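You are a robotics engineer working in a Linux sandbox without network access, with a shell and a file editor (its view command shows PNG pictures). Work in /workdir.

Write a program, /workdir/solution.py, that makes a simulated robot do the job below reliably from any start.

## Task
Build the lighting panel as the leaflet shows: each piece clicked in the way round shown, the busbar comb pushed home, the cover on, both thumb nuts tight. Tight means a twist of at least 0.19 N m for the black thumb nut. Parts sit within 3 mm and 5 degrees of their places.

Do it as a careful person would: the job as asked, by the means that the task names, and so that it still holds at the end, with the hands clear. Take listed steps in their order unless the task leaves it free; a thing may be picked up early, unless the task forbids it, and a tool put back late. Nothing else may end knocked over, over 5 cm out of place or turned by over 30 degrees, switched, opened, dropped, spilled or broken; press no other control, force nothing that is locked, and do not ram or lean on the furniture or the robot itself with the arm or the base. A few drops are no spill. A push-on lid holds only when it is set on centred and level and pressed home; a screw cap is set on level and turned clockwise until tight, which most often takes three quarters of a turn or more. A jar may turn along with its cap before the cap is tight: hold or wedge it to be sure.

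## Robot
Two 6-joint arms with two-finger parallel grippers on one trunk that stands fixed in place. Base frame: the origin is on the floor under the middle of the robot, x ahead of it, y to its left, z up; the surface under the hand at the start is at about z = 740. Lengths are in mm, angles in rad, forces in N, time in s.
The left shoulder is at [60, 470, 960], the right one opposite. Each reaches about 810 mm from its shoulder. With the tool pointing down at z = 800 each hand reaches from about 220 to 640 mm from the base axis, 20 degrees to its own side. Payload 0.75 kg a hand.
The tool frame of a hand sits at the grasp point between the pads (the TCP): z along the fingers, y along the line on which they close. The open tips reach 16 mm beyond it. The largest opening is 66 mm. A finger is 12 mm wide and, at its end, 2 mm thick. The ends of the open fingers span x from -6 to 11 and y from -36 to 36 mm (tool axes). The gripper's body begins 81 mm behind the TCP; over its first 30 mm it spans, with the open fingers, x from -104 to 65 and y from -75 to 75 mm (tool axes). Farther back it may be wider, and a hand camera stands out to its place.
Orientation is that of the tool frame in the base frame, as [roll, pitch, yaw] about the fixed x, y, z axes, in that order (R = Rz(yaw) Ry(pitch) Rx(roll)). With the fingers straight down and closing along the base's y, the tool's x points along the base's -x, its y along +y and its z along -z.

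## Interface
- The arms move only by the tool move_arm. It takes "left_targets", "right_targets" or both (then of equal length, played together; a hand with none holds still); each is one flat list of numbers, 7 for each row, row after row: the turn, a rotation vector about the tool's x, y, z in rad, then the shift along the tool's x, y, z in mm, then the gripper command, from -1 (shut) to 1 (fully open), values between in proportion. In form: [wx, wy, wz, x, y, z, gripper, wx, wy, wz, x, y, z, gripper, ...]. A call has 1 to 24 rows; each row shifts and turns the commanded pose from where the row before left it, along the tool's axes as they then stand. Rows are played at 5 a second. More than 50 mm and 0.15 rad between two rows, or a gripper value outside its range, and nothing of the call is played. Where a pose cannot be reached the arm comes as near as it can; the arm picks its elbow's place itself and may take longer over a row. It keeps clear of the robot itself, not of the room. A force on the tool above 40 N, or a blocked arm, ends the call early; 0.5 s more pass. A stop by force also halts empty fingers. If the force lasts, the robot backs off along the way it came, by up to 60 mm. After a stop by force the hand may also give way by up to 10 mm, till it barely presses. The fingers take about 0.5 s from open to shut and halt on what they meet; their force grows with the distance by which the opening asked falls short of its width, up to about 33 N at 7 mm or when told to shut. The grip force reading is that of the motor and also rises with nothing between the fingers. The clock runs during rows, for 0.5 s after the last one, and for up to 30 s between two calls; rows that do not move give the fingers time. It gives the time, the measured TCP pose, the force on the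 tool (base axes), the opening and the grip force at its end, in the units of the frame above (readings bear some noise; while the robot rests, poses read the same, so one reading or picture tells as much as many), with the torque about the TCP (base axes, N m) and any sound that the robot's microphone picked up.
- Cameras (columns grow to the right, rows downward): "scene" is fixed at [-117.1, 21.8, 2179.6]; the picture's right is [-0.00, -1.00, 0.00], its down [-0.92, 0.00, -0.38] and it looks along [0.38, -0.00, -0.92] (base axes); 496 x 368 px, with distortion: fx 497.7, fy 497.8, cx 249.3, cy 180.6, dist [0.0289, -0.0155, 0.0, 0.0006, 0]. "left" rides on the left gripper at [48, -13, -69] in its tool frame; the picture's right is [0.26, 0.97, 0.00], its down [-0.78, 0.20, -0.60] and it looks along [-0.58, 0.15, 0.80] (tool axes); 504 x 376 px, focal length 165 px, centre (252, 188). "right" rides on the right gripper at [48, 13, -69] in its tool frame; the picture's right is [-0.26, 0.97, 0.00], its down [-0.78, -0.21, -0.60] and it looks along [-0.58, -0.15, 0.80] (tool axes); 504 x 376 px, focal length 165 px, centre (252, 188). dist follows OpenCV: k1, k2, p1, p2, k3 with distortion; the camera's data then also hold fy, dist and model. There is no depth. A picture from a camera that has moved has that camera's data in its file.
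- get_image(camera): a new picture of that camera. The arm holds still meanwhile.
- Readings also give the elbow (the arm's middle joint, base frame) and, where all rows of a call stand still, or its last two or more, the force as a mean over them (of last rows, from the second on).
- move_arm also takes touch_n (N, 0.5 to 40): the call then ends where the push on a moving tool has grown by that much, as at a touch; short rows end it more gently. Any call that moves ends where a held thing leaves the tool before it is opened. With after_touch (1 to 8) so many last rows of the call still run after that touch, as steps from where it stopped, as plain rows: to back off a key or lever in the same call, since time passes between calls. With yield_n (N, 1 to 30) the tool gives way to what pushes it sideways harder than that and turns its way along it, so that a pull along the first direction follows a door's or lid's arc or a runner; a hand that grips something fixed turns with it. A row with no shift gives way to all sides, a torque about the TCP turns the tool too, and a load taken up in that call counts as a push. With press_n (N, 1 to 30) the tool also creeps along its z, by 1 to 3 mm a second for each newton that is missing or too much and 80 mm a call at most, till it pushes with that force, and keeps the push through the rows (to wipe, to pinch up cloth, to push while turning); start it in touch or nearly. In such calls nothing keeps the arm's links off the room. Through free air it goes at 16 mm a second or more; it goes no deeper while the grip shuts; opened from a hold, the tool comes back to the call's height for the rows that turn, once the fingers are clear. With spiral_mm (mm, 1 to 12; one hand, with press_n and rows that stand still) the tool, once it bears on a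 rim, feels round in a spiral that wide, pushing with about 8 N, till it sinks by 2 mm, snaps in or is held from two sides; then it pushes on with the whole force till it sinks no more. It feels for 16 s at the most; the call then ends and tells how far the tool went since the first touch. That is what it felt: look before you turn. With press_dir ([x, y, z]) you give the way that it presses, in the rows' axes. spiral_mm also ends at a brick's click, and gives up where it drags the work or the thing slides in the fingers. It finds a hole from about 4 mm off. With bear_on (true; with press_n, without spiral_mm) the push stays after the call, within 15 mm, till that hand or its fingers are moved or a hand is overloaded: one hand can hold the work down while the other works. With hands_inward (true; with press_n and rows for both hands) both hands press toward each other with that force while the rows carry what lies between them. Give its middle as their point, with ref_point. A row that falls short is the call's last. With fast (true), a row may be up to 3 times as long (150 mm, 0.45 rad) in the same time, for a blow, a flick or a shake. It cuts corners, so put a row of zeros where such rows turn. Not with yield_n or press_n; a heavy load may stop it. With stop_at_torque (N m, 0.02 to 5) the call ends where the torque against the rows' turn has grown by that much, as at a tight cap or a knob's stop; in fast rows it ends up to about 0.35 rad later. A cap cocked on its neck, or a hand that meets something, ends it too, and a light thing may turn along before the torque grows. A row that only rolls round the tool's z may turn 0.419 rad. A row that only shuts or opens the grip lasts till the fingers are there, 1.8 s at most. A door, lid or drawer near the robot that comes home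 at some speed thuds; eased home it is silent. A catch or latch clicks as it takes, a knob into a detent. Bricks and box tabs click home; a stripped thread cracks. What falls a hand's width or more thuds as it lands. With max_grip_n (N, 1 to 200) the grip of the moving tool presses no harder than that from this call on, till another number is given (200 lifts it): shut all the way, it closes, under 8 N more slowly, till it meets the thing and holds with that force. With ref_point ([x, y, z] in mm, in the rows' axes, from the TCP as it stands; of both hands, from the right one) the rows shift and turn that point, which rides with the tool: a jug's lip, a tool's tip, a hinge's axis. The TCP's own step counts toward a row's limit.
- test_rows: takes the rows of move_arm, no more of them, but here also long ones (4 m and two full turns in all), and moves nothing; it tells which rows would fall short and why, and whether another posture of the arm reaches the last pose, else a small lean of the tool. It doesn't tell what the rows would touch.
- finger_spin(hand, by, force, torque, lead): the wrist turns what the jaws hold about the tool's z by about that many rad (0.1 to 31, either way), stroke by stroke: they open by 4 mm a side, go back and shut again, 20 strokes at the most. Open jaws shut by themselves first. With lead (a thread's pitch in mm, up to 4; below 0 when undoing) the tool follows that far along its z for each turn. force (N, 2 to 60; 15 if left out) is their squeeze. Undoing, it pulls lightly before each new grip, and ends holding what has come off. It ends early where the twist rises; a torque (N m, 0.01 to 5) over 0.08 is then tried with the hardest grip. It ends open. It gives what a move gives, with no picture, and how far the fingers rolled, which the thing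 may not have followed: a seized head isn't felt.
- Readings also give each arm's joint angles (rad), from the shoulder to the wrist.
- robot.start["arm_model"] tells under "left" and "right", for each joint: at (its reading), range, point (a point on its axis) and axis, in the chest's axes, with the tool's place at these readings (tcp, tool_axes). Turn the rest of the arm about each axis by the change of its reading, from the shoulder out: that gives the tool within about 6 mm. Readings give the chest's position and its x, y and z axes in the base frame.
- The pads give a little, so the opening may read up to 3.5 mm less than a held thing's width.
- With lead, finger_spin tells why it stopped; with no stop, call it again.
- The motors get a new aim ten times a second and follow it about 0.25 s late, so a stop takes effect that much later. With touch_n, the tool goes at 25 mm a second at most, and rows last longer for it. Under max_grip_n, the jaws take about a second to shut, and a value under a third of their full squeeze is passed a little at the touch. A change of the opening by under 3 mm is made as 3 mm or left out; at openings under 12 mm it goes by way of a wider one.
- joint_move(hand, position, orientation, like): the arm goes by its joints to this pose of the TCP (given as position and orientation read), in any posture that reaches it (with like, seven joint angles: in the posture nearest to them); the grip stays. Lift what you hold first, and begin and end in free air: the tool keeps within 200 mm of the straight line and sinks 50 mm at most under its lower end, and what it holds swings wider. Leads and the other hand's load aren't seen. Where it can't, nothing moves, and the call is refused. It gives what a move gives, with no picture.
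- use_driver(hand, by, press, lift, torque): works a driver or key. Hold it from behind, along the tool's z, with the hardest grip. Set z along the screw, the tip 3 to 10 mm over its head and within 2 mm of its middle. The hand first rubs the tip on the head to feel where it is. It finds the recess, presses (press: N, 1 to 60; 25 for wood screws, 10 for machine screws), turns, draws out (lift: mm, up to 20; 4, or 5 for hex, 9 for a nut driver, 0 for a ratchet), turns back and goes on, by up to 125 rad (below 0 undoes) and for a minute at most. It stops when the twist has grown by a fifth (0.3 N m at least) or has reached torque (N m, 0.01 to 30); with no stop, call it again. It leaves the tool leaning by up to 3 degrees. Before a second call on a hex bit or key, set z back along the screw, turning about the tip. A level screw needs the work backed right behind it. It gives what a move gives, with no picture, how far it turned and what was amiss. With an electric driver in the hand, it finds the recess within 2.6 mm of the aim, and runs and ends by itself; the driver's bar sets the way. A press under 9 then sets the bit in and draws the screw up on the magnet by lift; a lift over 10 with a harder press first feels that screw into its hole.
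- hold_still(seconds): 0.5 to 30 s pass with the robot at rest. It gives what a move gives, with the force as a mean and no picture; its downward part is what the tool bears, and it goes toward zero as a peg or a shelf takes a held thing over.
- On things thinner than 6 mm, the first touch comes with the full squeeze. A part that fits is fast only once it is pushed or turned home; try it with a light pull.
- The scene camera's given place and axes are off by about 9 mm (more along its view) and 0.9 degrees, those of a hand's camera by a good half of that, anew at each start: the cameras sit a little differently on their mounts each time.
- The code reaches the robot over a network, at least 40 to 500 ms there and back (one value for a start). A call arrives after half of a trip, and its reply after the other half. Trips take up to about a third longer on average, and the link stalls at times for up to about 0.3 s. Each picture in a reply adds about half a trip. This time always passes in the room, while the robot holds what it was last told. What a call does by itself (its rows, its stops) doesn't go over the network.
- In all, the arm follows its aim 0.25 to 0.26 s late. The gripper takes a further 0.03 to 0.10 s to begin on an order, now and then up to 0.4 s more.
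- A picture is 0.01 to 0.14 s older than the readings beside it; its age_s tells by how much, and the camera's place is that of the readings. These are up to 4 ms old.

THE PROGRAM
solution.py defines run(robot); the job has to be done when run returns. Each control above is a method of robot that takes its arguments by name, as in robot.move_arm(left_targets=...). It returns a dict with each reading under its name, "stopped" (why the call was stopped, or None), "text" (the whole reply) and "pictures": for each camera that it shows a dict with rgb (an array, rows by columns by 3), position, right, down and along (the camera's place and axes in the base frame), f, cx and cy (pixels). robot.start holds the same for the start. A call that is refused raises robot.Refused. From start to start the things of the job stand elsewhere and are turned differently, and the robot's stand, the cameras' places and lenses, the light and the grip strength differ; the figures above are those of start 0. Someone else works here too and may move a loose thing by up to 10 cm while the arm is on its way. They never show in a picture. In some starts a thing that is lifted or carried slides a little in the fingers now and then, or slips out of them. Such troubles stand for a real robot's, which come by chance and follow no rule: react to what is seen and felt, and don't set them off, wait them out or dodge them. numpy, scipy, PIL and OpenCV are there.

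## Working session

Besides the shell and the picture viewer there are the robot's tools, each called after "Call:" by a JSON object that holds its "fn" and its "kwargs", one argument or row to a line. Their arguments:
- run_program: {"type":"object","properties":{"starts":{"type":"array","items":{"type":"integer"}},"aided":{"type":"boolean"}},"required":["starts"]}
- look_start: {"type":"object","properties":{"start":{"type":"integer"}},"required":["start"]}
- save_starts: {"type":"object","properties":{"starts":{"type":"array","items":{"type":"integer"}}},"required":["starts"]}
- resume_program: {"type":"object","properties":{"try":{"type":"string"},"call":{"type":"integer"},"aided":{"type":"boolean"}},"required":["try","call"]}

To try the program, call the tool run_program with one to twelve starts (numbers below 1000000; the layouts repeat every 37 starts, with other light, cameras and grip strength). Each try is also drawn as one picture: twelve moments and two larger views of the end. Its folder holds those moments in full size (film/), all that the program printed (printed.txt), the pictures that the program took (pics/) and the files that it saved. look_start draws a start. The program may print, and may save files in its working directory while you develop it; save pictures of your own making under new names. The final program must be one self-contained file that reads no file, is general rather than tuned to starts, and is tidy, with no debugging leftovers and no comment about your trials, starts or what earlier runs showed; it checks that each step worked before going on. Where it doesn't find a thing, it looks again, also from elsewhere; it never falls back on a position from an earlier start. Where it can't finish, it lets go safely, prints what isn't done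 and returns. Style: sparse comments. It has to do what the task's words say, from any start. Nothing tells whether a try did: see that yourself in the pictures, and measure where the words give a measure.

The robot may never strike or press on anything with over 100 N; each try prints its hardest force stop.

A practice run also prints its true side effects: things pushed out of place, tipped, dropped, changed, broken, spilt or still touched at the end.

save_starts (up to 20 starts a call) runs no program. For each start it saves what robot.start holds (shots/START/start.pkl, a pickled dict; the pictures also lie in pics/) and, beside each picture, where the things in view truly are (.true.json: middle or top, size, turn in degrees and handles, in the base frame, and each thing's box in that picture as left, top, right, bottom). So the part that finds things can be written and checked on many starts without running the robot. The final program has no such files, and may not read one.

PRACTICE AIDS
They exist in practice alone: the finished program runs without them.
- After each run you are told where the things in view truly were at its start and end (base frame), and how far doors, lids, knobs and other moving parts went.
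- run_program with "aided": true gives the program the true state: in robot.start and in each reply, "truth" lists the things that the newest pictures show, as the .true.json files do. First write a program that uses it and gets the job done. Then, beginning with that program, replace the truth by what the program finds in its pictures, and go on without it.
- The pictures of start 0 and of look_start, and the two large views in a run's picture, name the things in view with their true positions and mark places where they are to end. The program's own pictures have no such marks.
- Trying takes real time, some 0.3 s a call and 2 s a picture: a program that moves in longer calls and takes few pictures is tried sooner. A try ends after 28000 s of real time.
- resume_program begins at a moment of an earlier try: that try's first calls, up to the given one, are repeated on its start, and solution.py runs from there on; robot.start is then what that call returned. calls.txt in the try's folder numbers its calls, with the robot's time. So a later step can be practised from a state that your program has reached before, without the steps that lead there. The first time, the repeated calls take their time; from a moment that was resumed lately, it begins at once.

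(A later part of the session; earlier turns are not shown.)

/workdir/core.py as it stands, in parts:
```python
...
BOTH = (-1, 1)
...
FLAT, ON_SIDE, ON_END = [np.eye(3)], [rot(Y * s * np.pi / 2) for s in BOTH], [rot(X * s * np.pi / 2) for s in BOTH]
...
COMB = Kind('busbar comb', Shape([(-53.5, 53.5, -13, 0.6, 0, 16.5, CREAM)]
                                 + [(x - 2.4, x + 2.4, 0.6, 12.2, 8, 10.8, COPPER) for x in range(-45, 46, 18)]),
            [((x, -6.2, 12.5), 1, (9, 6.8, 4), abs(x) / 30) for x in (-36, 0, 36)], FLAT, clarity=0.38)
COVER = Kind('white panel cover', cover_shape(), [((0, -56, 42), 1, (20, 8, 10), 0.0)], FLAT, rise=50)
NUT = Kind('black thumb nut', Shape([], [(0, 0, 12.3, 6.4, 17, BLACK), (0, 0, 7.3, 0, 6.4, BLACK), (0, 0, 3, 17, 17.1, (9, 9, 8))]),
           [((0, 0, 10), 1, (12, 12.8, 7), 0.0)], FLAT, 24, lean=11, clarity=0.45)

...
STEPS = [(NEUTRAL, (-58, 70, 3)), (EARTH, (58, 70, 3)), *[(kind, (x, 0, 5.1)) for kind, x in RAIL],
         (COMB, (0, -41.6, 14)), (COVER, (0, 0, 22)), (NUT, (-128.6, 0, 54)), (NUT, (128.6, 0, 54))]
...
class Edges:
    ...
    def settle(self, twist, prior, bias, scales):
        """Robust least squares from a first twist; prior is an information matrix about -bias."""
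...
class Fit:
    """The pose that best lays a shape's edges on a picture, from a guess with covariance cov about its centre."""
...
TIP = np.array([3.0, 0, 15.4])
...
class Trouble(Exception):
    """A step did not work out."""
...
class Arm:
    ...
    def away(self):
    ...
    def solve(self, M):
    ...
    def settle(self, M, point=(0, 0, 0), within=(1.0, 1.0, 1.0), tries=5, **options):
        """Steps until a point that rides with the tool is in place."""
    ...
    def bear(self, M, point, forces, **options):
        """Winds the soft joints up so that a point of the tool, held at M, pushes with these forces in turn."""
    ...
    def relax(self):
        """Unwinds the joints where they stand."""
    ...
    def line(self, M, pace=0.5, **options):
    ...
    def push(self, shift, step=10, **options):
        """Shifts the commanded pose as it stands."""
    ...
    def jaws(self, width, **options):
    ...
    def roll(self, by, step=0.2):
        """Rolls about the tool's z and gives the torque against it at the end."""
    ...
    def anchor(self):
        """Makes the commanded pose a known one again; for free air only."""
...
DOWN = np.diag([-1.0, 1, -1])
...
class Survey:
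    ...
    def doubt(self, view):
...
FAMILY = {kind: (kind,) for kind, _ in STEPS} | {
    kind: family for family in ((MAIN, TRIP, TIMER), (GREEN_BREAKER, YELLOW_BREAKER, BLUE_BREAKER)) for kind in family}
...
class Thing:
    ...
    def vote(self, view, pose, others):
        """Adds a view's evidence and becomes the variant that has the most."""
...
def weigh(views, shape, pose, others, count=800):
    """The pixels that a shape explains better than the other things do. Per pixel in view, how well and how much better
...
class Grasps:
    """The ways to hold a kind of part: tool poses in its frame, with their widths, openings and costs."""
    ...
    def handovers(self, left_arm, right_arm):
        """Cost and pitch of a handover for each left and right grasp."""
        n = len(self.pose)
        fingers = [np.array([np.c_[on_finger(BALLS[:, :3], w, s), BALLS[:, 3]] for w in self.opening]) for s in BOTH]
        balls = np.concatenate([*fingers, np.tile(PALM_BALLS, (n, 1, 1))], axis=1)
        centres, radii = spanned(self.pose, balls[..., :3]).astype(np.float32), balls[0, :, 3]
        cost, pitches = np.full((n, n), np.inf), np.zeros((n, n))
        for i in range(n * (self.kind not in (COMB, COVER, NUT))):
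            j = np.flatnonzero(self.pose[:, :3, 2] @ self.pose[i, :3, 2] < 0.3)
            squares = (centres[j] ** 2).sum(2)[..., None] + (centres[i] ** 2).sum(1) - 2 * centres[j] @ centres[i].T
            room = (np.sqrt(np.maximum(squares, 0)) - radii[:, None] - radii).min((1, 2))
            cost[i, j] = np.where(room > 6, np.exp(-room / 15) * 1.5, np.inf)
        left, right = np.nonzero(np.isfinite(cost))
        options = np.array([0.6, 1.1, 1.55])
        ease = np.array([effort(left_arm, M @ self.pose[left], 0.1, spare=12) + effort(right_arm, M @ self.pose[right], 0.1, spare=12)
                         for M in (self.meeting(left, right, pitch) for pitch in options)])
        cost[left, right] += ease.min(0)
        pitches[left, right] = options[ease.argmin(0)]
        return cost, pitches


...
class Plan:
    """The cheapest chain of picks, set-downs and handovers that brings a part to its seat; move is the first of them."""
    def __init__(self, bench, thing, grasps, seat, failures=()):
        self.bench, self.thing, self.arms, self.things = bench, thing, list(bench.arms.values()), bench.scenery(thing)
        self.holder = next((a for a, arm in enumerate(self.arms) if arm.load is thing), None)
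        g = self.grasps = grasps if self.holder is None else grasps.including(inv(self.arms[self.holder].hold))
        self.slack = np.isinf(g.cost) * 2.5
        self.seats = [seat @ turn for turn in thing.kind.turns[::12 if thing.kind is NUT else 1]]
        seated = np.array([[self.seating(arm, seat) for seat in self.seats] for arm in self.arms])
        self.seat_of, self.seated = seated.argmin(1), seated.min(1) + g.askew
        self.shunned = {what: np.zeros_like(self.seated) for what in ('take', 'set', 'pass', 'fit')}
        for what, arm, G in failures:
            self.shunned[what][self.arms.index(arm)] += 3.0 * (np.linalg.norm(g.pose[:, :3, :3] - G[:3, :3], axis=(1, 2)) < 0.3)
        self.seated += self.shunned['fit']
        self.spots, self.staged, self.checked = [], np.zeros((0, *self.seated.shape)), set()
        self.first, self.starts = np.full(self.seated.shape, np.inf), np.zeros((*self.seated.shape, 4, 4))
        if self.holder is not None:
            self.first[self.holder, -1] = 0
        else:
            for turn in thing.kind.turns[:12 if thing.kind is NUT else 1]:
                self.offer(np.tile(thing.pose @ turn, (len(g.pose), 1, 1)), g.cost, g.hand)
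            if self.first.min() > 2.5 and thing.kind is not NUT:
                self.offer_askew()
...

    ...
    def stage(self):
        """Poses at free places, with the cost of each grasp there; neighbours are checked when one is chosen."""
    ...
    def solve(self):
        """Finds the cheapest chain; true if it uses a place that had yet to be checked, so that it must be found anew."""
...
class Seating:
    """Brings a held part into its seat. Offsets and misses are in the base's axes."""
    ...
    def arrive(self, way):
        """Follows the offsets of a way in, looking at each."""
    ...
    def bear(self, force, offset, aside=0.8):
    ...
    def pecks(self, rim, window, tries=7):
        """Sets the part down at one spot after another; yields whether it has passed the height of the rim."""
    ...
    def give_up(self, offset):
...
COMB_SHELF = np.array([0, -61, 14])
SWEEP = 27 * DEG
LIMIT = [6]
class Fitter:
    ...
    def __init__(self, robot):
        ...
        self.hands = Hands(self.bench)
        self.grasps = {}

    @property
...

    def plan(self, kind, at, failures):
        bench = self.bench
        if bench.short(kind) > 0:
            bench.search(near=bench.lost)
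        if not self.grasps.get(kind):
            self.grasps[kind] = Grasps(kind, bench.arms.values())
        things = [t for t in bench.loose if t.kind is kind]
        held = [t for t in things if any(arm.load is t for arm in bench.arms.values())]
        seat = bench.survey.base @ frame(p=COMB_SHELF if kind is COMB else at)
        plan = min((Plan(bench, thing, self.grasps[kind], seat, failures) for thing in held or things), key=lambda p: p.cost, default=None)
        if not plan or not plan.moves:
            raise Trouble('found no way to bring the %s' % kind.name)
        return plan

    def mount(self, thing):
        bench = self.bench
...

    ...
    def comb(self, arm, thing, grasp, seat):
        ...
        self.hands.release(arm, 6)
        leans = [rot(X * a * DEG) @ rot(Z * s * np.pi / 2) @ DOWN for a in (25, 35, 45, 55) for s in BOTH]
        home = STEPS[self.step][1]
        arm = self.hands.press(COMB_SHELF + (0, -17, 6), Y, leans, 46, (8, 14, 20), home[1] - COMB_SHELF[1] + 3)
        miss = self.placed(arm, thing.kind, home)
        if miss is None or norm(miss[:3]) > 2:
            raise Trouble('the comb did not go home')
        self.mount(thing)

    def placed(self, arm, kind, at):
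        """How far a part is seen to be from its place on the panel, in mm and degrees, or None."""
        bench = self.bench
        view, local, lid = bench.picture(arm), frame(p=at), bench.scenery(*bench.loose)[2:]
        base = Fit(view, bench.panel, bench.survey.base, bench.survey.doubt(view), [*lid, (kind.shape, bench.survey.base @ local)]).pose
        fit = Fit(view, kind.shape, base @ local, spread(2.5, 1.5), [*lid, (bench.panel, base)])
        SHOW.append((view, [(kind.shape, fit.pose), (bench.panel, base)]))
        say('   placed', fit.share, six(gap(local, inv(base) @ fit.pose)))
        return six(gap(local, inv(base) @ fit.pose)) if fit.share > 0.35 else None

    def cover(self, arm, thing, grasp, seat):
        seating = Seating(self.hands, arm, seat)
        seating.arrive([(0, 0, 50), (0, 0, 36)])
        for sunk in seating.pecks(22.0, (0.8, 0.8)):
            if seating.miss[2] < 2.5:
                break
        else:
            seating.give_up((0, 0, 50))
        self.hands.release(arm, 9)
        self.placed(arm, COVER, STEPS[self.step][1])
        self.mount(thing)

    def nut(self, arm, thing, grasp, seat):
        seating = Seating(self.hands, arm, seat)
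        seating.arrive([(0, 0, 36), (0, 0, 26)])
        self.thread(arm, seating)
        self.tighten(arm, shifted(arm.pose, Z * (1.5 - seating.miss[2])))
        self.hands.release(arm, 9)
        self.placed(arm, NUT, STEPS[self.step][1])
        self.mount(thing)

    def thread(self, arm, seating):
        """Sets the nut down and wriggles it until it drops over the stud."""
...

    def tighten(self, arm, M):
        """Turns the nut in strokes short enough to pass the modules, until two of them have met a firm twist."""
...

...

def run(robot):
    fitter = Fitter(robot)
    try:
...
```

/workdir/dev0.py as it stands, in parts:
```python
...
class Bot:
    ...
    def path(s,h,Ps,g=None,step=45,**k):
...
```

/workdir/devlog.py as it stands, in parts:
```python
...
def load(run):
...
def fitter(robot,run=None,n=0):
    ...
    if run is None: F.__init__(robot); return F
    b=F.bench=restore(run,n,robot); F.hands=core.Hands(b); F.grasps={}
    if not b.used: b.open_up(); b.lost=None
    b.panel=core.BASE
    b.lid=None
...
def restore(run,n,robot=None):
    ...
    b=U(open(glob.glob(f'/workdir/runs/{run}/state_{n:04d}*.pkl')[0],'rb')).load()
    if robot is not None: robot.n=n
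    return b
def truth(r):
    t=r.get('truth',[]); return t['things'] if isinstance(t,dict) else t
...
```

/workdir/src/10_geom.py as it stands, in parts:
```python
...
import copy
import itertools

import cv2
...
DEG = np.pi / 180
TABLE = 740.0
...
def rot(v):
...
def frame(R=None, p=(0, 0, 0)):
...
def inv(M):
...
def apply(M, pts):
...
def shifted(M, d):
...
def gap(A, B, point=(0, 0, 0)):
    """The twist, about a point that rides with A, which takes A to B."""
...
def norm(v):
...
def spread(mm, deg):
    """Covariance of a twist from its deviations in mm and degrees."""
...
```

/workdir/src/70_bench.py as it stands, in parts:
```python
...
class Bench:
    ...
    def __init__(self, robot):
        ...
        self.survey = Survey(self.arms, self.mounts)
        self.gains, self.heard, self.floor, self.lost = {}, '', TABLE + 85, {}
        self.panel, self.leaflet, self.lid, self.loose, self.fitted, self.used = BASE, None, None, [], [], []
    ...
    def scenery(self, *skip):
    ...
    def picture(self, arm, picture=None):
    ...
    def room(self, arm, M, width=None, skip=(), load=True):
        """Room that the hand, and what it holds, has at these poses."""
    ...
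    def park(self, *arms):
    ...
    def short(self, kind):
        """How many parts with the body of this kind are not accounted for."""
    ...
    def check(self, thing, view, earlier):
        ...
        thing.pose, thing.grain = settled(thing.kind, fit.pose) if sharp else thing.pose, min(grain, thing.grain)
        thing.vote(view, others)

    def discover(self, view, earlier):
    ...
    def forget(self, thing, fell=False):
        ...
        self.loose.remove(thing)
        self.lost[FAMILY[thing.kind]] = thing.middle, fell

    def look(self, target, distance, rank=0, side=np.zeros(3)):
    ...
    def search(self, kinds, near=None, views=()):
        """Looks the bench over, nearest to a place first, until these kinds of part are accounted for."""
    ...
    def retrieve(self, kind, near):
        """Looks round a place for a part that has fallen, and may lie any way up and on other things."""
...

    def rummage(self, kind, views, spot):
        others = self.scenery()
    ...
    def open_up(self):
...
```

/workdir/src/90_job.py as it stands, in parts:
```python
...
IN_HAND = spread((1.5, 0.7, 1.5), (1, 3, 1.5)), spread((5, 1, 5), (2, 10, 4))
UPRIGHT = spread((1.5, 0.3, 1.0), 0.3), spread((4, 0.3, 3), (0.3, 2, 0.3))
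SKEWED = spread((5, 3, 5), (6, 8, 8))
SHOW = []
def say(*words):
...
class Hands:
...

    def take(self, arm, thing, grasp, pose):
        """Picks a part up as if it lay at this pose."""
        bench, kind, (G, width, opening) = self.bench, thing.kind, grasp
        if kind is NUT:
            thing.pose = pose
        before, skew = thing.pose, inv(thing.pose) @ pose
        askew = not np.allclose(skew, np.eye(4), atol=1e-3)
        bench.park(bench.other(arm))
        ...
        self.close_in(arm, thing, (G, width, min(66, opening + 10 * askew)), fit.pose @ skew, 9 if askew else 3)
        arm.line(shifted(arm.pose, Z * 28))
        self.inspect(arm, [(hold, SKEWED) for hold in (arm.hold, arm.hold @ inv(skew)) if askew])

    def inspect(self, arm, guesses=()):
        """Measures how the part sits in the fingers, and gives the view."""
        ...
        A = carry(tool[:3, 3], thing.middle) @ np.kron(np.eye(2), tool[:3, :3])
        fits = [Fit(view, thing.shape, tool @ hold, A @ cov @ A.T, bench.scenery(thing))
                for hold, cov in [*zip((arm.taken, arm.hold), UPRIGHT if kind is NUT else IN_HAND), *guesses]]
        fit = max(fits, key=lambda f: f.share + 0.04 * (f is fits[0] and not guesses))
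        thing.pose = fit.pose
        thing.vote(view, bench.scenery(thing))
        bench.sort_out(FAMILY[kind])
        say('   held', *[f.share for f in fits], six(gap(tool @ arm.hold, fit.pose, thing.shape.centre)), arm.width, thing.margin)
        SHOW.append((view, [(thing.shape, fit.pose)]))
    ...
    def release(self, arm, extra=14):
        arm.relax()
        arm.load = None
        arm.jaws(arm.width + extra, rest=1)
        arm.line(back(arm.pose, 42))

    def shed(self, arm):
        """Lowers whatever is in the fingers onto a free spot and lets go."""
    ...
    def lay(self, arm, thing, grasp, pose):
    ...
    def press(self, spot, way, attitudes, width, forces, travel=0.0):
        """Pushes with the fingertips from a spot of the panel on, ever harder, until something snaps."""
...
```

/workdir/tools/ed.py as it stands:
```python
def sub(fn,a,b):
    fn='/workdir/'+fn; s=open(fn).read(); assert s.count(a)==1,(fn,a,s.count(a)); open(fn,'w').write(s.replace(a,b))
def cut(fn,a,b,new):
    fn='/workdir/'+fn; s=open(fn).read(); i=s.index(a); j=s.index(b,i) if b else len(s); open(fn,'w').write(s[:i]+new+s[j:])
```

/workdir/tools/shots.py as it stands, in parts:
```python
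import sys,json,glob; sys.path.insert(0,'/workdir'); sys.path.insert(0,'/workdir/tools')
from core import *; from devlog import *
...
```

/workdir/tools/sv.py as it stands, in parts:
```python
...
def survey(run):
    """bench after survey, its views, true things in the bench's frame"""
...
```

```bash
cd /workdir; for d in runs/042*; do echo "$d: $(tail -1 $d/log.txt)"; done; grep -n -A70 "step 14" runs/042_start2/log.txt | cut -c1-150 | head -90
```

```text
runs/042_start1: step 2 call 225 cpu 151 wall 675 MB 454
runs/042_start10: step 4 call 410 cpu 259 wall 944 MB 453
runs/042_start2: step 15 call 1173 cpu 198 wall 1442 MB 453
runs/042_start3: step 9 call 396 cpu 86 wall 673 MB 453
runs/042_start4: step 0 call 224 cpu 251 wall 800 MB 453
runs/042_start6: step 3 call 430 cpu 259 wall 1012 MB 449
runs/042_start7: step 2 call 149 cpu 76 wall 416 MB 449
runs/042_start9: step 3 call 258 cpu 177 wall 744 MB 449
329: == step 14 black thumb nut call 710 view 86 cpu 180
330-  takeR setR takeL fitL 145 cost 4.8 call 710 tilt 10.0 room 50.69
331-   look 0.77 0.71 1.0 [-1.7 -0.3  0.7  0.  -0.  -0.2] inf
332-   in [-0.2  0.6  0.5  0.  -0.3 -0.2] width 24.6 25.6
333-   held 0.6 0.61 [ 0.1  0.  -0.2  0.   0.  -0. ] 24.6 inf
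334-  setR takeL fitL 200 cost 4.14 call 719 tilt 9.7 room 45.59
335-   held 0.59 0.59 [-0.  -0.   0.1  0.   0.  -0. ] 24.4 inf
336-   down 1 [ 3.2  0.5  1.2  0.6 -0.3 -0.3] [0.8 0.6 5.9]
337-  takeL fitL 153 cost 0.68 call 726 tilt 0.0 room 37.56
338-   look 0.7 0.59 1.0 [ 0.1 -0.9  0.2 -0.   0.   0. ] inf
339-   in [-0.8  0.4 -0.3  0.4  0.1 -0.2] width 23.1 25.6
340-   held 0.64 0.7 [-0.2 -0.1 -0.  -1.4  1.4  0. ] 23.1 inf
341-  fitL 200 cost 0.29 call 736 tilt 2.22 room 69.54
342-   held 0.61 0.62 [-0.   0.1 -0.   0.   0.   0. ] 23.1 inf
343-   panel 0.65 [ 0.9 -0.  -0.6 -0.  -0.  -0.1] miss [ 1.   0.5 39.7 -0.   0.2 -0.3]
344-   hover [ 0  0 26] [ 0.4  0.1 25.3  0.1  0.2 -0.3]
345-   held 0.59 0.6 [-0.  0.  0. -0.  0.  0.] 23.1 inf
346-   panel 0.65 [ 0.8 -0.1 -0.8 -0.1 -0.1 -0.1] miss [ 0.3  0.1 25.5  0.1  0.2 -0.2]
347-   hover [ 0.   0.  17.5] [-0.1 -0.3 17.6 -0.1  0.2 -0.1]
348-   nudged [ 0.1  0.2 13.5  0.1  0.2 -0.1]
349-   bear 1.5 [0.  0.  8.5] [ 0.3  0.7 13.4  0.1  0.1 -0.1] [-1.   1.4 12.5]
350-   wriggle [  1.3   1.4  13.6   1.1   0.2 -22.6]
351-   wriggle [ 1.7  2.5 13.4 -0.5 -0.3 22. ]
352-   wriggle [ 2.7  2.1 13.4  0.4 -0.3  0.3]
353-   hover [ 0.   0.  17.5] [ 0.3 -0.6 17.7  0.3  0.   0.2]
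354-   nudged [ 0.5  0.2 13.7  1.3 -0.5  0.1]
355-   bear 1.5 [-1.3 -1.   8.7] [ 0.4 -0.2 13.4  0.3 -0.1 -0.3] [-2.1  2.4  8.8]
356-   wriggle [ -1.1  -1.    8.9   0.7   0.5 -22.6]
357-   wriggle [-0.9 -1.5  8.7 -1.   0.1 22.3]
358-   wriggle [-1.4 -1.3  8.6 -0.2  0.3 -0. ]
359-   bear 1.5 [-1.4 -1.3  3.6] [-0.7 -0.4  5.4 -0.1  0.2 -0.1] [ 2.  -0.7  7.4]
360-   bear 1.5 [-1.4 -1.3  0.4] [-0.8 -0.3  5.3 -0.   0.2 -0.1] [-1.   0.5 11.8]
361-   stroke 0 [ 8.9  1.  11.3] 24.4 [1.9 0.9 0.2]
362-   stroke 1 [10.4 11.8  4.4] 23.3 [ 0.9 -0.7  0.8]
363-   stroke 2 [4.  8.3 4.7] 23.1 [ 1.1 -1.2  1.1]
364-   stroke 3 [8.4 7.6 7.2] 24.0 [ 0.5 -2.   1.6]
365-   stroke 4 [ 8.2 11.8 14.2] 24.6 [ 0.4 -2.2  1.8]
366-   stroke 5 [ 8.3  9.7 10.3] 24.9 [ 0.9 -1.6  2.1]
367-   stroke 6 [5.7 7.6 8.6] 24.6 [ 0.8 -1.7  2.2]
368-   stroke 7 [ 6.  14.4  8.5] 23.3 [ 0.5 -2.2  1.9]
369-   stroke 8 [12.1  5.8 13. ] 23.1 [ 0.4 -2.1  2.3]
370-   stroke 9 [6.1 4.4 8.6] 24.0 [ 0.4 -2.5  2.4]
371-   stroke 10 [ 8.7  9.5 13.5] 24.6 [ 0.5 -2.2  2.1]
372-   stroke 11 [ 5.8 11.7  8.3] 24.9 [ 0.6 -1.4  2.4]
373-   stroke 12 [ 5.   9.8 12.9] 24.4 [ 0.3 -2.3  2.4]
374-   stroke 13 [5.7 4.5 8.6] 23.1 [ 0.2 -2.6  2.5]
375-   stroke 14 [ 4.9  6.1 13.1] 23.1 [ 0.1 -3.   2.7]
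376-   stroke 15 [ 8.7 14.1  7.8] 23.3 [-0.2 -3.9  2.7]
377-   stroke 16 [ 6.8  9.8 11.2] 24.0 [ 0.2 -3.1  2.8]
378-   stroke 17 [5.  7.6 8. ] 24.6 [ 0.6 -2.2  2.7]
379-   stroke 18 [ 7.3  4.8 14. ] 24.9 [ 0.3 -2.3  2.6]
380-   stroke 19 [8.7 6.  8.9] 24.4 [ 0.4 -2.   2.7]
381-   stroke 20 [6.2 8.  5.3] 23.1 [ 0.2 -2.5  2.8]
382-   stroke 21 [6.5 9.1 8.6] 23.1 [ 0.  -2.9  2.8]
383-   stroke 22 [ 8.9 11.2  7.1] 23.8 [ 0.3 -2.9  2.9]
384-   stroke 23 [ 6.9  9.  10.4] 24.4 [ 0.4 -2.1  3.2]
385-   stroke 24 [ 8.9  8.3 12.4] 24.9 [ 0.7 -1.7  3.3]
386-   stroke 25 [ 5.2 15.2  6.2] 24.6 [ 0.4 -2.6  2.9]
387-   stroke 26 [ 6.7 11.5 15.7] 24.0 [ 0.3 -2.6  3. ]
388-   stroke 27 [11.5 15.6 11. ] 23.1 [-0.3 -3.8  2.7]
389-   stroke 28 [ 6.2  7.7 11.3] 23.1 [-0.2 -3.2  2.8]
390-   stroke 29 [1.3 8.1 9. ] 23.1 [-0.2 -3.4  2.7]
391-   stroke 30 [ 4.9  4.5 13.3] 24.0 [-0.2 -3.5  3. ]
392-   stroke 31 [4.3 8.6 3.9] 24.4 [-0.2 -3.3  3. ]
393-   stroke 32 [ 9.1  6.7 11.4] 24.9 [ 0.1 -3.1  2.8]
394-   stroke 33 [11.5  9.9 12. ] 24.9 [ 0.3 -2.6  2.9]
395-   stroke 34 [13.6  7.  14.3] 24.2 [ 0.6 -2.   2.7]
396-   stroke 35 [ 6.3  5.4 12.1] 23.1 [-0.2 -3.5  2.5]
397-   stroke 36 [10.3  8.2 10. ] 23.1 [ 0.5 -2.1  2.6]
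398-   stroke 37 [ 5.6 10.2  5.1] 23.3 [ 0.3 -2.6  2.8]
399-   stroke 38 [5.3 9.2 6. ] 24.0 [ 0.5 -2.4  2.8]
```

```bash
cd /workdir; grep -n -A140 "step 14" runs/042_start2/log.txt | cut -c1-170 | tail -70
```

```text
375-   stroke 14 [ 4.9  6.1 13.1] 23.1 [ 0.1 -3.   2.7]
376-   stroke 15 [ 8.7 14.1  7.8] 23.3 [-0.2 -3.9  2.7]
377-   stroke 16 [ 6.8  9.8 11.2] 24.0 [ 0.2 -3.1  2.8]
378-   stroke 17 [5.  7.6 8. ] 24.6 [ 0.6 -2.2  2.7]
379-   stroke 18 [ 7.3  4.8 14. ] 24.9 [ 0.3 -2.3  2.6]
380-   stroke 19 [8.7 6.  8.9] 24.4 [ 0.4 -2.   2.7]
381-   stroke 20 [6.2 8.  5.3] 23.1 [ 0.2 -2.5  2.8]
382-   stroke 21 [6.5 9.1 8.6] 23.1 [ 0.  -2.9  2.8]
383-   stroke 22 [ 8.9 11.2  7.1] 23.8 [ 0.3 -2.9  2.9]
384-   stroke 23 [ 6.9  9.  10.4] 24.4 [ 0.4 -2.1  3.2]
385-   stroke 24 [ 8.9  8.3 12.4] 24.9 [ 0.7 -1.7  3.3]
386-   stroke 25 [ 5.2 15.2  6.2] 24.6 [ 0.4 -2.6  2.9]
387-   stroke 26 [ 6.7 11.5 15.7] 24.0 [ 0.3 -2.6  3. ]
388-   stroke 27 [11.5 15.6 11. ] 23.1 [-0.3 -3.8  2.7]
389-   stroke 28 [ 6.2  7.7 11.3] 23.1 [-0.2 -3.2  2.8]
390-   stroke 29 [1.3 8.1 9. ] 23.1 [-0.2 -3.4  2.7]
391-   stroke 30 [ 4.9  4.5 13.3] 24.0 [-0.2 -3.5  3. ]
392-   stroke 31 [4.3 8.6 3.9] 24.4 [-0.2 -3.3  3. ]
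393-   stroke 32 [ 9.1  6.7 11.4] 24.9 [ 0.1 -3.1  2.8]
394-   stroke 33 [11.5  9.9 12. ] 24.9 [ 0.3 -2.6  2.9]
395-   stroke 34 [13.6  7.  14.3] 24.2 [ 0.6 -2.   2.7]
396-   stroke 35 [ 6.3  5.4 12.1] 23.1 [-0.2 -3.5  2.5]
397-   stroke 36 [10.3  8.2 10. ] 23.1 [ 0.5 -2.1  2.6]
398-   stroke 37 [ 5.6 10.2  5.1] 23.3 [ 0.3 -2.6  2.8]
399-   stroke 38 [5.3 9.2 6. ] 24.0 [ 0.5 -2.4  2.8]
400-   stroke 39 [ 8.5 10.   9.8] 24.6 [ 0.2 -2.6  2.9]
401-   stroke 40 [10.8  9.5 11. ] 24.9 [ 0.3 -2.4  2.9]
402-   stroke 41 [ 7.9  7.9 13.2] 24.4 [ 0.3 -2.2  3. ]
403-   stroke 42 [27.1 21.5 43.2] 23.3 [-0.1 -1.5  3.1]
404-   stroke 43 [20.6 32.8 43.2] 23.1 [-0.  -2.7  3.2]
405-   placed 0.52 [-1.  -0.2  1.1 -0.1  0.5 -0. ]
406- == step 15 black thumb nut call 1033 view 94 cpu 184
407-  takeR setR takeR fitR 170 cost 6.7 call 1033 tilt 30.0 room 35.34
408-   look 0.75 0.6 1.0 [-0.4 -2.6  0.3  0.  -0.   0.5] inf
409-   in [ 0.5 -0.5  0.2 -0.1 -0.   0. ] width 23.1 25.6
410-   held 0.61 0.64 [ 0.8  0.6 -1.2 -0.  -0.  -0. ] 23.3 inf
411-  setR takeR fitR 200 cost 5.74 call 1045 tilt 29.93 room 98.46
412-   held 0.63 0.66 [-0.   0.  -0.1 -0.   0.  -0. ] 23.1 inf
413-   down 1 [ 3.7 -0.8  0.6 -0.2 -0.3  0.1] [-5.  -5.   4.8]
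414-  takeR fitR 147 cost 2.31 call 1053 tilt 5.0 room 83.1
415-   look 0.68 0.65 1.0 [-0.1  0.7 -0.1  0.   0.   0.1] inf
416-   in [-0.8 -0.1 -0.3 -0.1  0.1 -0.5] width 23.1 25.6
417-   held 0.63 0.68 [ 0.7 -3.3 -0.4  1.3  0.4 -0. ] 23.1 inf
418-  fitR 200 cost 2.14 call 1062 tilt 6.42 room 30.37
419-   held 0.71 0.74 [ 0.1  0.2 -0.3 -0.1 -0.  -0. ] 23.1 inf
420-   panel 0.66 [ 0.   0.3 -0.4  0.1  0.   0.1] miss [ 3.6  2.1 35.9  0.1 -0.7 -0.5]
421-   hover [ 0  0 26] [ 0.7  0.4 27.3 -0.3 -0.7  0. ]
422-   held 0.7 0.74 [ 0.1  0.  -0.2 -1.6 -0.  -0. ] 23.1 inf
423-   panel 0.65 [ 0.1  0.5 -0.5  0.1  0.   0.1] miss [ 1.1  0.4 27.2 -0.3 -2.3 -0. ]
424-   hover [ 0.   0.  17.5] [-0.1  0.1 16.4  0.2  0.1 -0. ]
425-   nudged [ 0.5 -0.3 13.5  0.3  0.2 -0.1]
426-   bear 1.5 [0.  0.  8.5] [ 1.6 -0.9  7.2 -0.  -0.2 -0.1] [-1.6 -1.9  1.8]
427-   bear 1.5 [0.  0.  2.2] [ 1.3 -0.4  6.1 -0.  -0.1 -0.2] [0.  0.5 8.9]
428-   bear 1.5 [ 1.3 -0.4  1.1] [ 1.2 -0.3  6.   0.2  0.1 -0.3] [ 1.8  2.4 10.5]
429-TROUBLE the nut is not on its stud 1080
430-  takeR fitR 156 cost 2.4 call 1080 tilt 5.28 room 26.93
431-   forget black thumb nut [419.7  -3.6 807.8]
432-TROUBLE the black thumb nut is not as it was 1082
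433-   forget busbar comb [140.8 220.8 748.3]
434-FAILED Traceback (most recent call last):
435-. File "solution.py", line 12, in run
436-.   F.advance(); save(F.bench,'_%d'%F.step); nv=dump_views(nv)
437-.   ~~~~~~~~~^^
438-. File "/workdir/core.py", line 2079, in advance
439-.   plan = self.plan(kind, at, failures)
440-. File "/workdir/core.py", line 1953, in plan
441-.   raise Trouble('found no way to bring the %s' % kind.name)
442-core.Trouble: found no way to bring the black thumb nut
443-
444-step 15 call 1173 cpu 198 wall 1442 MB 453
```

```bash
cd /workdir; grep -h "   held" runs/042*/log.txt | awk '{m=$2; if ($3>m) m=$3; print m}' | sort -n | awk '{a[NR]=$1} END {for(i=1;i<=25;i++) printf "%s ",a[i]; print "... median",a[int(NR/2)], NR}'; grep -h "   panel" runs/042*/log.txt | awk '{print $2}' | sort -n | head -5 | tr '\n' ' '; grep -n -B3 -A3 "   held 0\.[0-3]" runs/042*/log.txt | cut -c1-160 | head -80
```

```text
0.22 0.28 0.28 0.28 0.29 0.3 0.31 0.31 0.32 0.33 0.34 0.34 0.36 0.37 0.37 0.38 0.38 0.38 0.38 0.39 0.39 0.39 0.39 0.39 0.4 ... median 0.55 223
0.39 0.4 0.43 0.44 0.44 runs/042_start1/log.txt-8-  passR passL fitL 231 cost 9.06 call 71 tilt 37.76 room 68.37
runs/042_start1/log.txt-9-   held 0.66 0.66 [ 0.1 -0.1  0.1  0.1 -0.3  0.3] 25.1 inf
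runs/042_start1/log.txt-10-   in [ 0.4  0.2  0.3 -0.3  0.2  0.1] width 25.1 26.0
runs/042_start1/log.txt:11:   held 0.38 0.4 [-0.1  1.2  1.4  0.7 -0.3  0.4] 25.1 inf
runs/042_start1/log.txt-12-  passL fitL 139 cost 5.0 call 85 tilt 45.11 room 61.18
runs/042_start1/log.txt-13-   held 0.46 0.46 [-0.1 -0.1  0.1  0.   0.7 -0.7] 25.1 inf
runs/042_start1/log.txt-14-   in [ 0.1 -0.5  1.2  0.  -0.  -0.6] width 15.1 16.0
runs/042_start1/log.txt:15:   held 0.39 0.39 [-0.6 -1.8 -0.3  1.1 -0.5  0.5] 15.0 inf
runs/042_start1/log.txt-16-  fitL 384 cost 0.1 call 100 tilt 1.61 room 79.14
runs/042_start1/log.txt-17-   held 0.44 0.45 [ 0.   0.2 -2.7  0.8 -0.1 -0.1] 15.0 inf
runs/042_start1/log.txt-18-   panel 0.52 [-0.4  0.3 -0.7 -0.1 -0.5 -0.2] miss [-0.7 -1.5 17.  -0.4  1.3 -0. ]
--
runs/042_start1/log.txt-35-   in [ 1.5  0.6  1.2  0.2 -0.4  0.4] width 25.1 26.0
runs/042_start1/log.txt-36-   held 0.54 0.54 [-0.2  2.5 -1.9  0.1  1.8 -0.5] 25.1 inf
runs/042_start1/log.txt-37-  passL fitL 141 cost 5.27 call 144 tilt 50.3 room 57.45
runs/042_start1/log.txt:38:   held 0.38 0.39 [-0.3 -0.1  0.3  0.6 -1.2  0.4] 25.1 inf
runs/042_start1/log.txt-39-   in [-0.2 -0.4  0.3  0.  -0.2 -0.2] width 15.0 16.0
runs/042_start1/log.txt-40-   held 0.44 0.45 [ 0.4 -2.2  0.4  0.7 -0.2 -0.3] 15.0 inf
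runs/042_start1/log.txt-41-  fitL 384 cost 0.39 call 157 tilt 10.64 room 38.62
--
runs/042_start1/log.txt-60-   in [-0.4  0.6 -1.  -0.1  0.1 -0.2] width 35.1 35.8
runs/042_start1/log.txt-61-   held 0.47 0.47 [-0.8 -1.1 -1.1  0.  -1.   0.2] 35.1 3075.28
runs/042_start1/log.txt-62-  setL takeL fitL 258 cost 3.39 call 195 tilt 28.97 room 84.72
runs/042_start1/log.txt:63:   held 0.31 0.31 [ 0.1 -0.5 -0.3 -0.8  0.1  0.6] 35.1 5708.98
runs/042_start1/log.txt-64-   down 5 [ 0.4  0.7 -2.3  0.2  0.4 -0.1] [-6.8  0.7  3.9]
runs/042_start1/log.txt-65-  takeL fitL 40 cost 0.02 call 205 tilt 0.0 room 89.03
runs/042_start1/log.txt-66-   look 0.49 0.45 1.0 [-0.2  0.7 -1.9  0.1  0.3 -0.5] 7123.92
--
runs/042_start10/log.txt-11-   in [ 0.5 -0.4 -0.1 -0.2 -0.1  0.1] width 25.0 26.0
runs/042_start10/log.txt-12-   held 0.43 0.43 [ 0.   0.7  0.4  1.  -0.7  0.6] 25.0 inf
runs/042_start10/log.txt-13-  passL fitL 135 cost 5.39 call 164 tilt 49.88 room 57.12
runs/042_start10/log.txt:14:   held 0.39 0.41 [-0.1 -0.   0.2  0.2  1.2 -0.5] 25.0 inf
runs/042_start10/log.txt-15-   in [-0.2 -0.7  1.   0.2  0.3 -0.1] width 15.0 16.0
runs/042_start10/log.txt-16-   held 0.45 0.45 [-0.4 -1.2  0.3  1.1 -0.3  0.5] 15.0 inf
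runs/042_start10/log.txt-17-  fitL 384 cost 0.56 call 178 tilt 11.13 room 31.21
--
runs/042_start10/log.txt-35-  passR passL fitL 231 cost 11.11 call 207 tilt 45.16 room 63.89
runs/042_start10/log.txt-36-   held 0.62 0.64 [-0.1 -0.1  0.  -0.2  0.1 -0.1] 25.0 inf
runs/042_start10/log.txt-37-   in [-0.2  0.1  0.1 -0.1  0.  -0.2] width 25.0 26.0
runs/042_start10/log.txt:38:   held 0.37 0.37 [ 0.2  0.4  0.7  0.8 -0.8  0.4] 25.0 inf
runs/042_start10/log.txt-39-  passL fitL 205 cost 6.99 call 220 tilt 59.45 room 59.97
runs/042_start10/log.txt:40:   held 0.39 0.4 [-0.  -0.3  0.1  0.1  0.7 -0.1] 25.0 inf
runs/042_start10/log.txt-41-   in [-0.4 -0.2 -0.   0.2 -0.2 -0.2] width 15.0 16.0
runs/042_start10/log.txt-42-   held 0.54 0.55 [-0.3 -0.5  1.2  0.6  0.4  0.6] 15.0 inf
runs/042_start10/log.txt-43-  fitL 384 cost 2.33 call 233 tilt 30.53 room 17.22
--
runs/042_start10/log.txt-67-   in [ 0.8  0.1 -0.   0.1  0.3 -0.6] width 44.4 45.0
runs/042_start10/log.txt-68-   held 0.49 0.49 [ 0.4 -1.1  0.1 -0.3  0.  -1.1] 44.4 2339.73
runs/042_start10/log.txt-69-  setL takeL fitL 258 cost 4.19 call 284 tilt 50.47 room 65.46
runs/042_start10/log.txt:70:   held 0.39 0.39 [-0.1  0.2  0.5 -0.1  0.4 -0.2] 44.4 4475.81
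runs/042_start10/log.txt-71-   down 3 [-0.7 -1.2 -0.6 -0.3 -0.3  0.7] [7.4 1.4 3.1]
runs/042_start10/log.txt-72-  takeL fitL 40 cost 0.07 call 293 tilt 0.0 room 43.75
runs/042_start10/log.txt-73-   look 0.46 0.36 1.0 [-0.2 -0.3 -0.5 -0.   0.1  0.2] 5845.08
runs/042_start10/log.txt-74-   in [-2.   0.2 -1.1  0.2  0.5 -0.1] width 44.4 45.0
runs/042_start10/log.txt:75:   held 0.28 0.27 [-0.2 -0.2 -0.   1.   0.3 -0.1] 44.4 7575.33
runs/042_start10/log.txt-76-  fitL 258 cost 0.02 call 302 tilt 0.81 room 79.04
runs/042_start10/log.txt-77-   held 0.42 0.42 [ 0.  -0.  -0.   0.3 -0.  -0.2] 44.4 9246.89
runs/042_start10/log.txt-78-   panel 0.52 [-0.2 -0.1  0.3  0.1 -0.2 -0. ] miss [12.8 -2.4 18.7 -0.1  0.2 -0.2]
--
runs/042_start10/log.txt-92-   in [ 1.1 -0.4  0.2 -0.1 -0.1 -0.4] width 44.4 45.0
runs/042_start10/log.txt-93-   held 0.59 0.59 [ 0.7 -0.1  0.4  0.1 -0.4  0.4] 44.4 1263.45
runs/042_start10/log.txt-94-  setR takeL fitL 258 cost 6.52 call 331 tilt 50.34 room 64.45
runs/042_start10/log.txt:95:   held 0.21 0.32 [  0.6   4.   -0.8 -10.8  -0.8   1.5] 44.4 2850.9
runs/042_start10/log.txt-96-TROUBLE no room to set the black earth leakage trip down 334
runs/042_start10/log.txt-97-  setR takeL setL takeL fitL 258 cost 8.98 call 334 tilt 28.85 room 46.55
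runs/042_start10/log.txt:98:   held 0.29 0.49 [-1.8  1.4  8.5 -8.7 -6.  -1.4] 44.4 3774.08
runs/042_start10/log.txt-99-   down 3 [-2.4 10.  -0.8  1.4 -0.9  0.8] [1.6 4.1 9.8]
runs/042_start10/log.txt-100-  takeL setL takeL fitL 20 cost 5.21 call 343 tilt 40.0 room 19.2
runs/042_start10/log.txt-101-   look 0.54 0.41 1.0 [-2.1 -0.9 -0.8 -0.3 -0.1 -0.3] 4146.7
--
runs/042_start10/log.txt-107-  takeL fitL 40 cost 0.18 call 362 tilt 0.0 room 45.92
runs/042_start10/log.txt-108-   look 0.48 0.35 1.0 [ 0.1 -0.4 -0.6 -0.2  0.   0.1] 7226.65
runs/042_start10/log.txt-109-   in [ 0.1 -0.2 -0.4  0.2  0.6 -0.2] width 44.4 45.0
runs/042_start10/log.txt:110:   held 0.29 0.29 [-0.3 -0.6 -0.1 -1.1  0.1  0.4] 44.4 8661.36
runs/042_start10/log.txt-111-  fitL 258 cost 0.13 call 373 tilt 1.46 room 62.74
runs/042_start10/log.txt-112-   held 0.44 0.44 [-0.  -0.7  0.1 -1.6 -0.1 -0.4] 44.4 10037.44
runs/042_start10/log.txt-113-   panel 0.51 [-0.3 -0.3  0.3 -0.2 -0.  -0.2] miss [15.5 -3.1 17.9 -0.1 -1.3 -0.1]
--
runs/042_start2/log.txt-16-  passL fitL 143 cost 5.03 call 151 tilt 47.78 room 55.49
runs/042_start2/log.txt-17-   held 0.55 0.56 [ 0.1  0.2 -0.3 -0.1  0.1  0.1] 25.1 inf
```

```bash
cd /workdir; cat > /tmp/e1.py <<'EOF'
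import sys; sys.path.insert(0,'/workdir/tools')
from ed import *
F='src/92_fit.py'
cut(F,"    def plan(self, kind, at, failures):","    def mount(self",'''    def plan(self, kind, at, failures):
        bench = self.bench
        for arm in bench.arms.values():
            if arm.load and arm.load.kind is not kind:
                self.put_down(arm)
        bench.recall(kind)
        things = [t for t in bench.loose if t.kind is kind]
        if not things:
            raise Trouble('the %s was not found' % kind.name)
        held = [t for t in things if any(arm.load is t for arm in bench.arms.values())]
        seat = bench.survey.base @ frame(p=COMB_SHELF if kind is COMB else at)
        return min((Plan(bench, thing, self.grasps(kind), seat, failures) for thing in held or things), key=lambda p: p.cost)

''')
sub(F,"        self.grasps = {}\n","        self.grasps = functools.cache(lambda kind: Grasps(kind, self.bench.arms.values()))\n")
sub('src/10_geom.py',"import itertools\n","import functools\nimport itertools\n")
cut(F,"        leans = [rot(X * a * DEG)","    def thread(self",'''        leans = [rot(X * a * DEG) @ rot(Z * s * np.pi / 2) @ DOWN for a in (25, 35, 45, 55) for s in BOTH]
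        home = np.array(STEPS[self.step][1])
        miss = COMB_SHELF - home
        for forces in ((8, 14, 20), (14, 20, 26), (20, 26, 32)):
            miss = self.placed(self.hands.press(home + (0, miss[1] - 17, 6), Y, leans, 46, forces, 3 - miss[1]), thing)
            if norm(miss[:3]) < 2.5 and norm(miss[3:]) < 4:
                return self.mount(thing)
            if norm(miss[[0, 2]]) > 3 or norm(miss[3:]) > 8:
                break
        raise Trouble('the comb did not go home')

    def placed(self, arm, thing):
        """How far the part of this step is seen to be from its place, in mm and degrees."""
        bench, place = self.bench, frame(p=STEPS[self.step][1])
        view, others = bench.picture(arm), bench.scenery(thing)[1:]
        base = Fit(view, bench.panel, bench.survey.base, bench.survey.doubt(view), [*others, (thing.shape, bench.survey.base @ place)]).pose
        others.append((bench.panel, base))
        last = inv(bench.survey.base) @ thing.pose
        fits = [Fit(view, thing.shape, base @ pose, spread(2.5, 1.5), others)
                for pose in (place, last, shifted(place, (last - place)[:3, 3] / 2))]
        fit = max(fits, key=lambda f: f.share + 0.03 * (f is fits[0]))
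        miss = gap(place, inv(base) @ fit.pose) / np.repeat([1, DEG], 3)
        SHOW.append((view, [(thing.shape, fit.pose), (bench.panel, base)]))
        say('   placed', *[f.share for f in fits], np.array(weigh([view], thing.shape, fit.pose, others)), miss)
        if fit.share < 0.3:
            bench.forget(thing, True)
            raise Trouble('the %s is not in its place' % thing.kind.name)
        thing.pose = bench.survey.base @ inv(base) @ fit.pose
        return miss

    def cover(self, arm, thing, grasp, seat):
        seating = Seating(self.hands, arm, seat)
        seating.arrive([(0, 0, 50), (0, 0, 36)])
        if not any(seating.miss[2] < 2.5 for _ in seating.pecks(22.0, (0.8, 0.8), 10)):
            seating.give_up((0, 0, 50))
        self.hands.release(arm, 9)
        miss = self.placed(arm, thing)
        if norm(miss[:3]) > 3 or norm(miss[3:]) > 2:
            raise Trouble('the cover is not seated')
        self.mount(thing)

    def nut(self, arm, thing, grasp, seat):
        if arm.load:
            seating = Seating(self.hands, arm, seat)
            seating.arrive([(0, 0, 36), (0, 0, 26)])
            self.thread(arm, seating)
        else:
            self.hands.grasp(arm, thing, grasp, frame(seat[:3, :3], thing.pose[:3, 3]))
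        self.tighten(arm, seat[2, 3])
        miss = self.placed(arm, thing)
        if norm(miss[:2]) > 3 or miss[2] > 3.5:
            raise Trouble('the nut has not run down its stud')
        self.mount(thing)

''')
cut(F,"    def tighten(self","def run(robot)",'''    def tighten(self, arm, level):
        """Turns the nut in strokes short enough to pass the modules, until two of them have met a firm twist."""
        head = apply(arm.hold, Z * 11)
        start = shifted(arm.pose @ frame(rot(Z * -SWEEP), head * [1, 1, 0]), Z * (level + 1 - arm.load.pose[2, 3]))
        first, twists, firm = (arm.solve(start) - arm.offset)[5], [0.06] * 5, 0
        arm.load = None
        arm.relax()
        for stroke in range(80):
            arm.jaws(34, rest=1)
            arm.roll(first - arm.read[5], 0.35)
            if stroke % 8 == 0:
                arm.bear(start, TIP, [np.zeros(3)])
            arm.settle(start, TIP, 2.5, 2)
            arm.jaws(0, rest=0)
            if not 20 < arm.width < 28:
                break
            while (left := first + 2 * SWEEP - arm.read[5]) > 0.06 and arm.width > 20:
                beyond = np.array(twists) - np.median(twists)
                twists.append(arm.roll(min(left, 0.07 if beyond[-1] > 0.1 else 0.32)))
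                if twists[-1] - np.median(twists) > (0.26 if (beyond > 0.1).sum() < 25 else 0.22):
                    firm += 1
                    break
            say('   stroke', stroke, np.array(twists[-3:]) * 100, arm.width, gap(start, arm.pose)[:3])
            if firm > 1:
                break
        self.hands.release(arm, 34 - arm.width)
        if firm < 2:
            raise Trouble('the nut did not get tight')

    def recover(self):
        """Brings the arms into a known state after a trouble."""
        for arm in self.bench.arms.values():
            if arm.emptied:
                arm.span = -1, 70
                arm.jaws(0, rest=1)
                if arm.width > 3:
                    self.hands.shed(arm)
                else:
                    self.bench.forget(arm.load, True)
                    arm.load = None
            if arm.adrift and arm.away:
                arm.push(Z * 30)
                arm.anchor()

    def advance(self):
        """Does the next step."""
        step, failures = self.step, []
        kind, at = STEPS[step]
        fit = {COMB: self.comb, COVER: self.cover, NUT: self.nut}.get(kind, self.clip)
        acts = {'take': self.hands.take, 'set': self.hands.lay, 'pass': self.hands.receive, 'fit': fit}
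        for _ in range(40):
            move = None
            try:
                self.recover()
                plan = self.plan(kind, at, failures)
                if not plan.moves:
                    raise Trouble('found no way to bring the %s' % kind.name)
                on_stud = kind is NUT and plan.holder is None and norm((apply(inv(self.bench.survey.base), plan.thing.pose[:3, 3]) - at) / (4, 4, 9)) < 1
                what, arm, k, pose = plan.moves[-on_stud]
                grasp, move = (plan.grasps.pose[k], plan.grasps.width[k], plan.grasps.opening[k]), (what, arm, plan.grasps.pose[k])
                say(' ', ' '.join(w + a.hand[0].upper() for w, a, _, _ in plan.moves), k, 'cost', plan.cost, 'call', self.bench.robot.n,
                    'tilt', np.arccos(min(1, -(pose @ grasp[0])[2, 2])) / DEG, 'room', float(arm.room(pose @ grasp[0])))
                acts[what](arm, plan.thing, grasp, pose)
            except Trouble as trouble:
                print('Trouble: %s.' % trouble, self.bench.robot.n)
                failures += [move] * (not isinstance(trouble, Changed))
                if len(failures) >= LIMIT[0] or failures.count(None) > 2:
                    break
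            if self.step > step:
                return
        raise Trouble('the %s could not be fitted' % kind.name)

    def put_down(self, arm):
        """Leaves what the arm holds on the bench."""
        plan = Plan(self.bench, arm.load, self.grasps(arm.load.kind), self.bench.survey.base)
        plan.stage()
        costs = plan.staged[:, plan.holder, -1]
        for s in np.argsort(costs)[:min(3, np.isfinite(costs).sum())]:
            with contextlib.suppress(Trouble):
                return self.hands.lay(arm, arm.load, None, plan.spots[s])
            self.recover()
            if not arm.load:
                return None
        return self.hands.shed(arm)

    def leave(self):
        """Lets go of everything and takes the hands away."""
        for arm in sorted(self.bench.arms.values(), key=lambda a: not a.load):
            for _ in range(3):
                try:
                    self.recover()
                    if arm.load:
                        self.put_down(arm)
                    self.bench.park(arm)
                    break
                except (Trouble, self.bench.robot.Refused) as trouble:
                    print('The %s hand was not cleared: %s.' % (arm.hand, trouble))


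''')
sub('src/80_plan.py',"        for what, arm, G in failures:","        for what, arm, G in filter(None, failures):")

J='src/90_job.py'
cut(J,"    def take(self","        if kind is NUT:\n            thing.pose = pose",'''    def grasp(self, arm, thing, grasp, pose):
        """Looks at a part and grips it as if it lay at this pose; gives that pose in the part's own frame."""
        bench, kind, (G, width, opening) = self.bench, thing.kind, grasp
''')
cut(J,"        arm.line(shifted(arm.pose, Z * 28))","    def inspect(",'''        return skew

    def take(self, arm, thing, grasp, pose):
        skew = self.grasp(arm, thing, grasp, pose)
        arm.line(shifted(arm.pose, Z * 28))
        self.inspect(arm, [(hold, SKEWED) for hold in (arm.hold, arm.hold @ inv(skew)) if norm(skew - np.eye(4)) > 1e-3])

''')
sub(J,"askew = not np.allclose(skew, np.eye(4), atol=1e-3)","askew = norm(skew - np.eye(4)) > 1e-3")
cut(J,"        fits = [Fit(view, thing.shape, tool @ hold","        thing.pose = fit.pose",'''        others, swung = bench.scenery(thing), [(frame(rot(Y * a)) @ arm.hold, IN_HAND[1]) for a in (-0.8, -0.4, 0.4, 0.8)]
        fits = [Fit(view, thing.shape, tool @ hold, A @ cov @ A.T, others)
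                for hold, cov in [*zip((arm.taken, arm.hold), UPRIGHT if kind is NUT else IN_HAND), *guesses]]
        fit = max(fits, key=lambda f: f.share + 0.04 * (f is fits[0] and not guesses))
        if fit.share < (0.5 if kind is NUT else 0.34):
            more = [Fit(view, thing.shape, tool @ hold, A @ cov @ A.T, others) for hold, cov in [(arm.hold, IN_HAND[1]), *swung]]
            fit = max([fit, *more], key=lambda f: f.share + 0.08 * (f is fit))
''')
sub(J,"        thing.vote(view, bench.scenery(thing))\n","        thing.vote(view, others)\n")
sub(J,"say('   held', *[f.share for f in fits],","say('   held', *[f.share for f in fits], fit.share, np.array(weigh([view], thing.shape, fit.pose, others))[1:] * 10,")
sub(J,'''        arm.relax()
        arm.load = None
        arm.jaws(arm.width + extra, rest=1)''','''        arm.load = None
        with contextlib.suppress(Trouble):
            arm.relax()
        arm.jaws(arm.width + extra, rest=1)''')

B='src/70_bench.py'
sub(B,"TABLE + 85, {}","TABLE + 85, []")
sub(B,"        self.lost[FAMILY[thing.kind]] = thing.middle, fell\n","        self.lost.append((thing.kind, thing.middle, fell))\n")
sub(B,'''    def rummage(self''','''    def recall(self, needed):
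        """Looks for the parts that have gone missing, and all over for one of the kind that is needed."""
        lost, self.lost = self.lost, []
        for kind, near, fell in reversed(lost):
            if fell and self.short(kind) > 0:
                self.retrieve(kind, near)
            if self.short(kind) > 0:
                self.search([kind], near)
            if not fell and self.short(kind) > 0:
                self.retrieve(kind, near)
        if self.short(needed) > 0 and not any(t.kind is needed for t in self.loose):
            self.search([needed])
            for y in (0, 330, -330):
                if self.short(needed) > 0:
                    self.retrieve(needed, np.array([450, y, TABLE]))

    def rummage(self''')

P='src/30_parts.py'
sub(P,"[((x, -6.2, 12.5), 1, (9, 6.8, 4), abs(x) / 30) for x in (-36, 0, 36)], FLAT, clarity=0.38)",
 "[((x, -6.2, 12.5), 1, (9, 6.8, 4), abs(x) / 30) for x in (-36, 0, 36)]\n            + [((x, -6.2, z), axis, (9, 6.8, h), 3.0) for x in (-36, 36) for z, axis, h in ((4, 1, 4), (8.25, 2, 8.25))], FLAT, clarity=0.38)")
sub(P,"[((0, 0, 10), 1, (12, 12.8, 7), 0.0)]","[((0, 0, 10), 1, (12, 12.8, 7), 0.0), ((0, 0, 11.5), 0, (12.8, 12, 5.5), 2.0)]")
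sub('src/80_plan.py',"for i in range(n * (self.kind not in (COMB, COVER, NUT))):","for i in range(n * (self.kind is not COVER)):")
sub('src/80_plan.py',"np.exp(-room / 15) * 1.5, np.inf)","np.exp(-room / 15) * 1.5 + 5 * (self.kind in (COMB, NUT)), np.inf)")
sub('devlog.py',"F.grasps={}","F.grasps=core.functools.cache(lambda kind: core.Grasps(kind,b.arms.values()))")
sub('devlog.py',"    if not b.used: b.open_up(); b.lost=None\n","    if not b.used: b.open_up()\n")
sub('devlog.py',"    if robot is not None: robot.n=n\n","    if robot is not None: robot.n=n\n    if not isinstance(getattr(b,'lost',None),list): b.lost=[]\n")
EOF
python /tmp/e1.py && ./build.sh && export OMP_NUM_THREADS=1 OPENBLAS_NUM_THREADS=1 && python -m pyflakes core.py; cd tools && time python sv6.py 042_start3 042_start10
```

```text
042_start3 views 14 / 14 ok 15 [] missing ['yellow breaker'] cpu 13 [- breaker] margins [25, 50, 193, 208, 242]
042_start10 views 16 / 44 ok 16 [] missing [] cpu 26 2:[' breaker@[ 497. -174.](n switch 20)'] margins [20, 27, 81, 267, 295]
python3.13: No module named pyflakes

real	0m27.752s
user	0m40.170s
sys	0m1.040s
```

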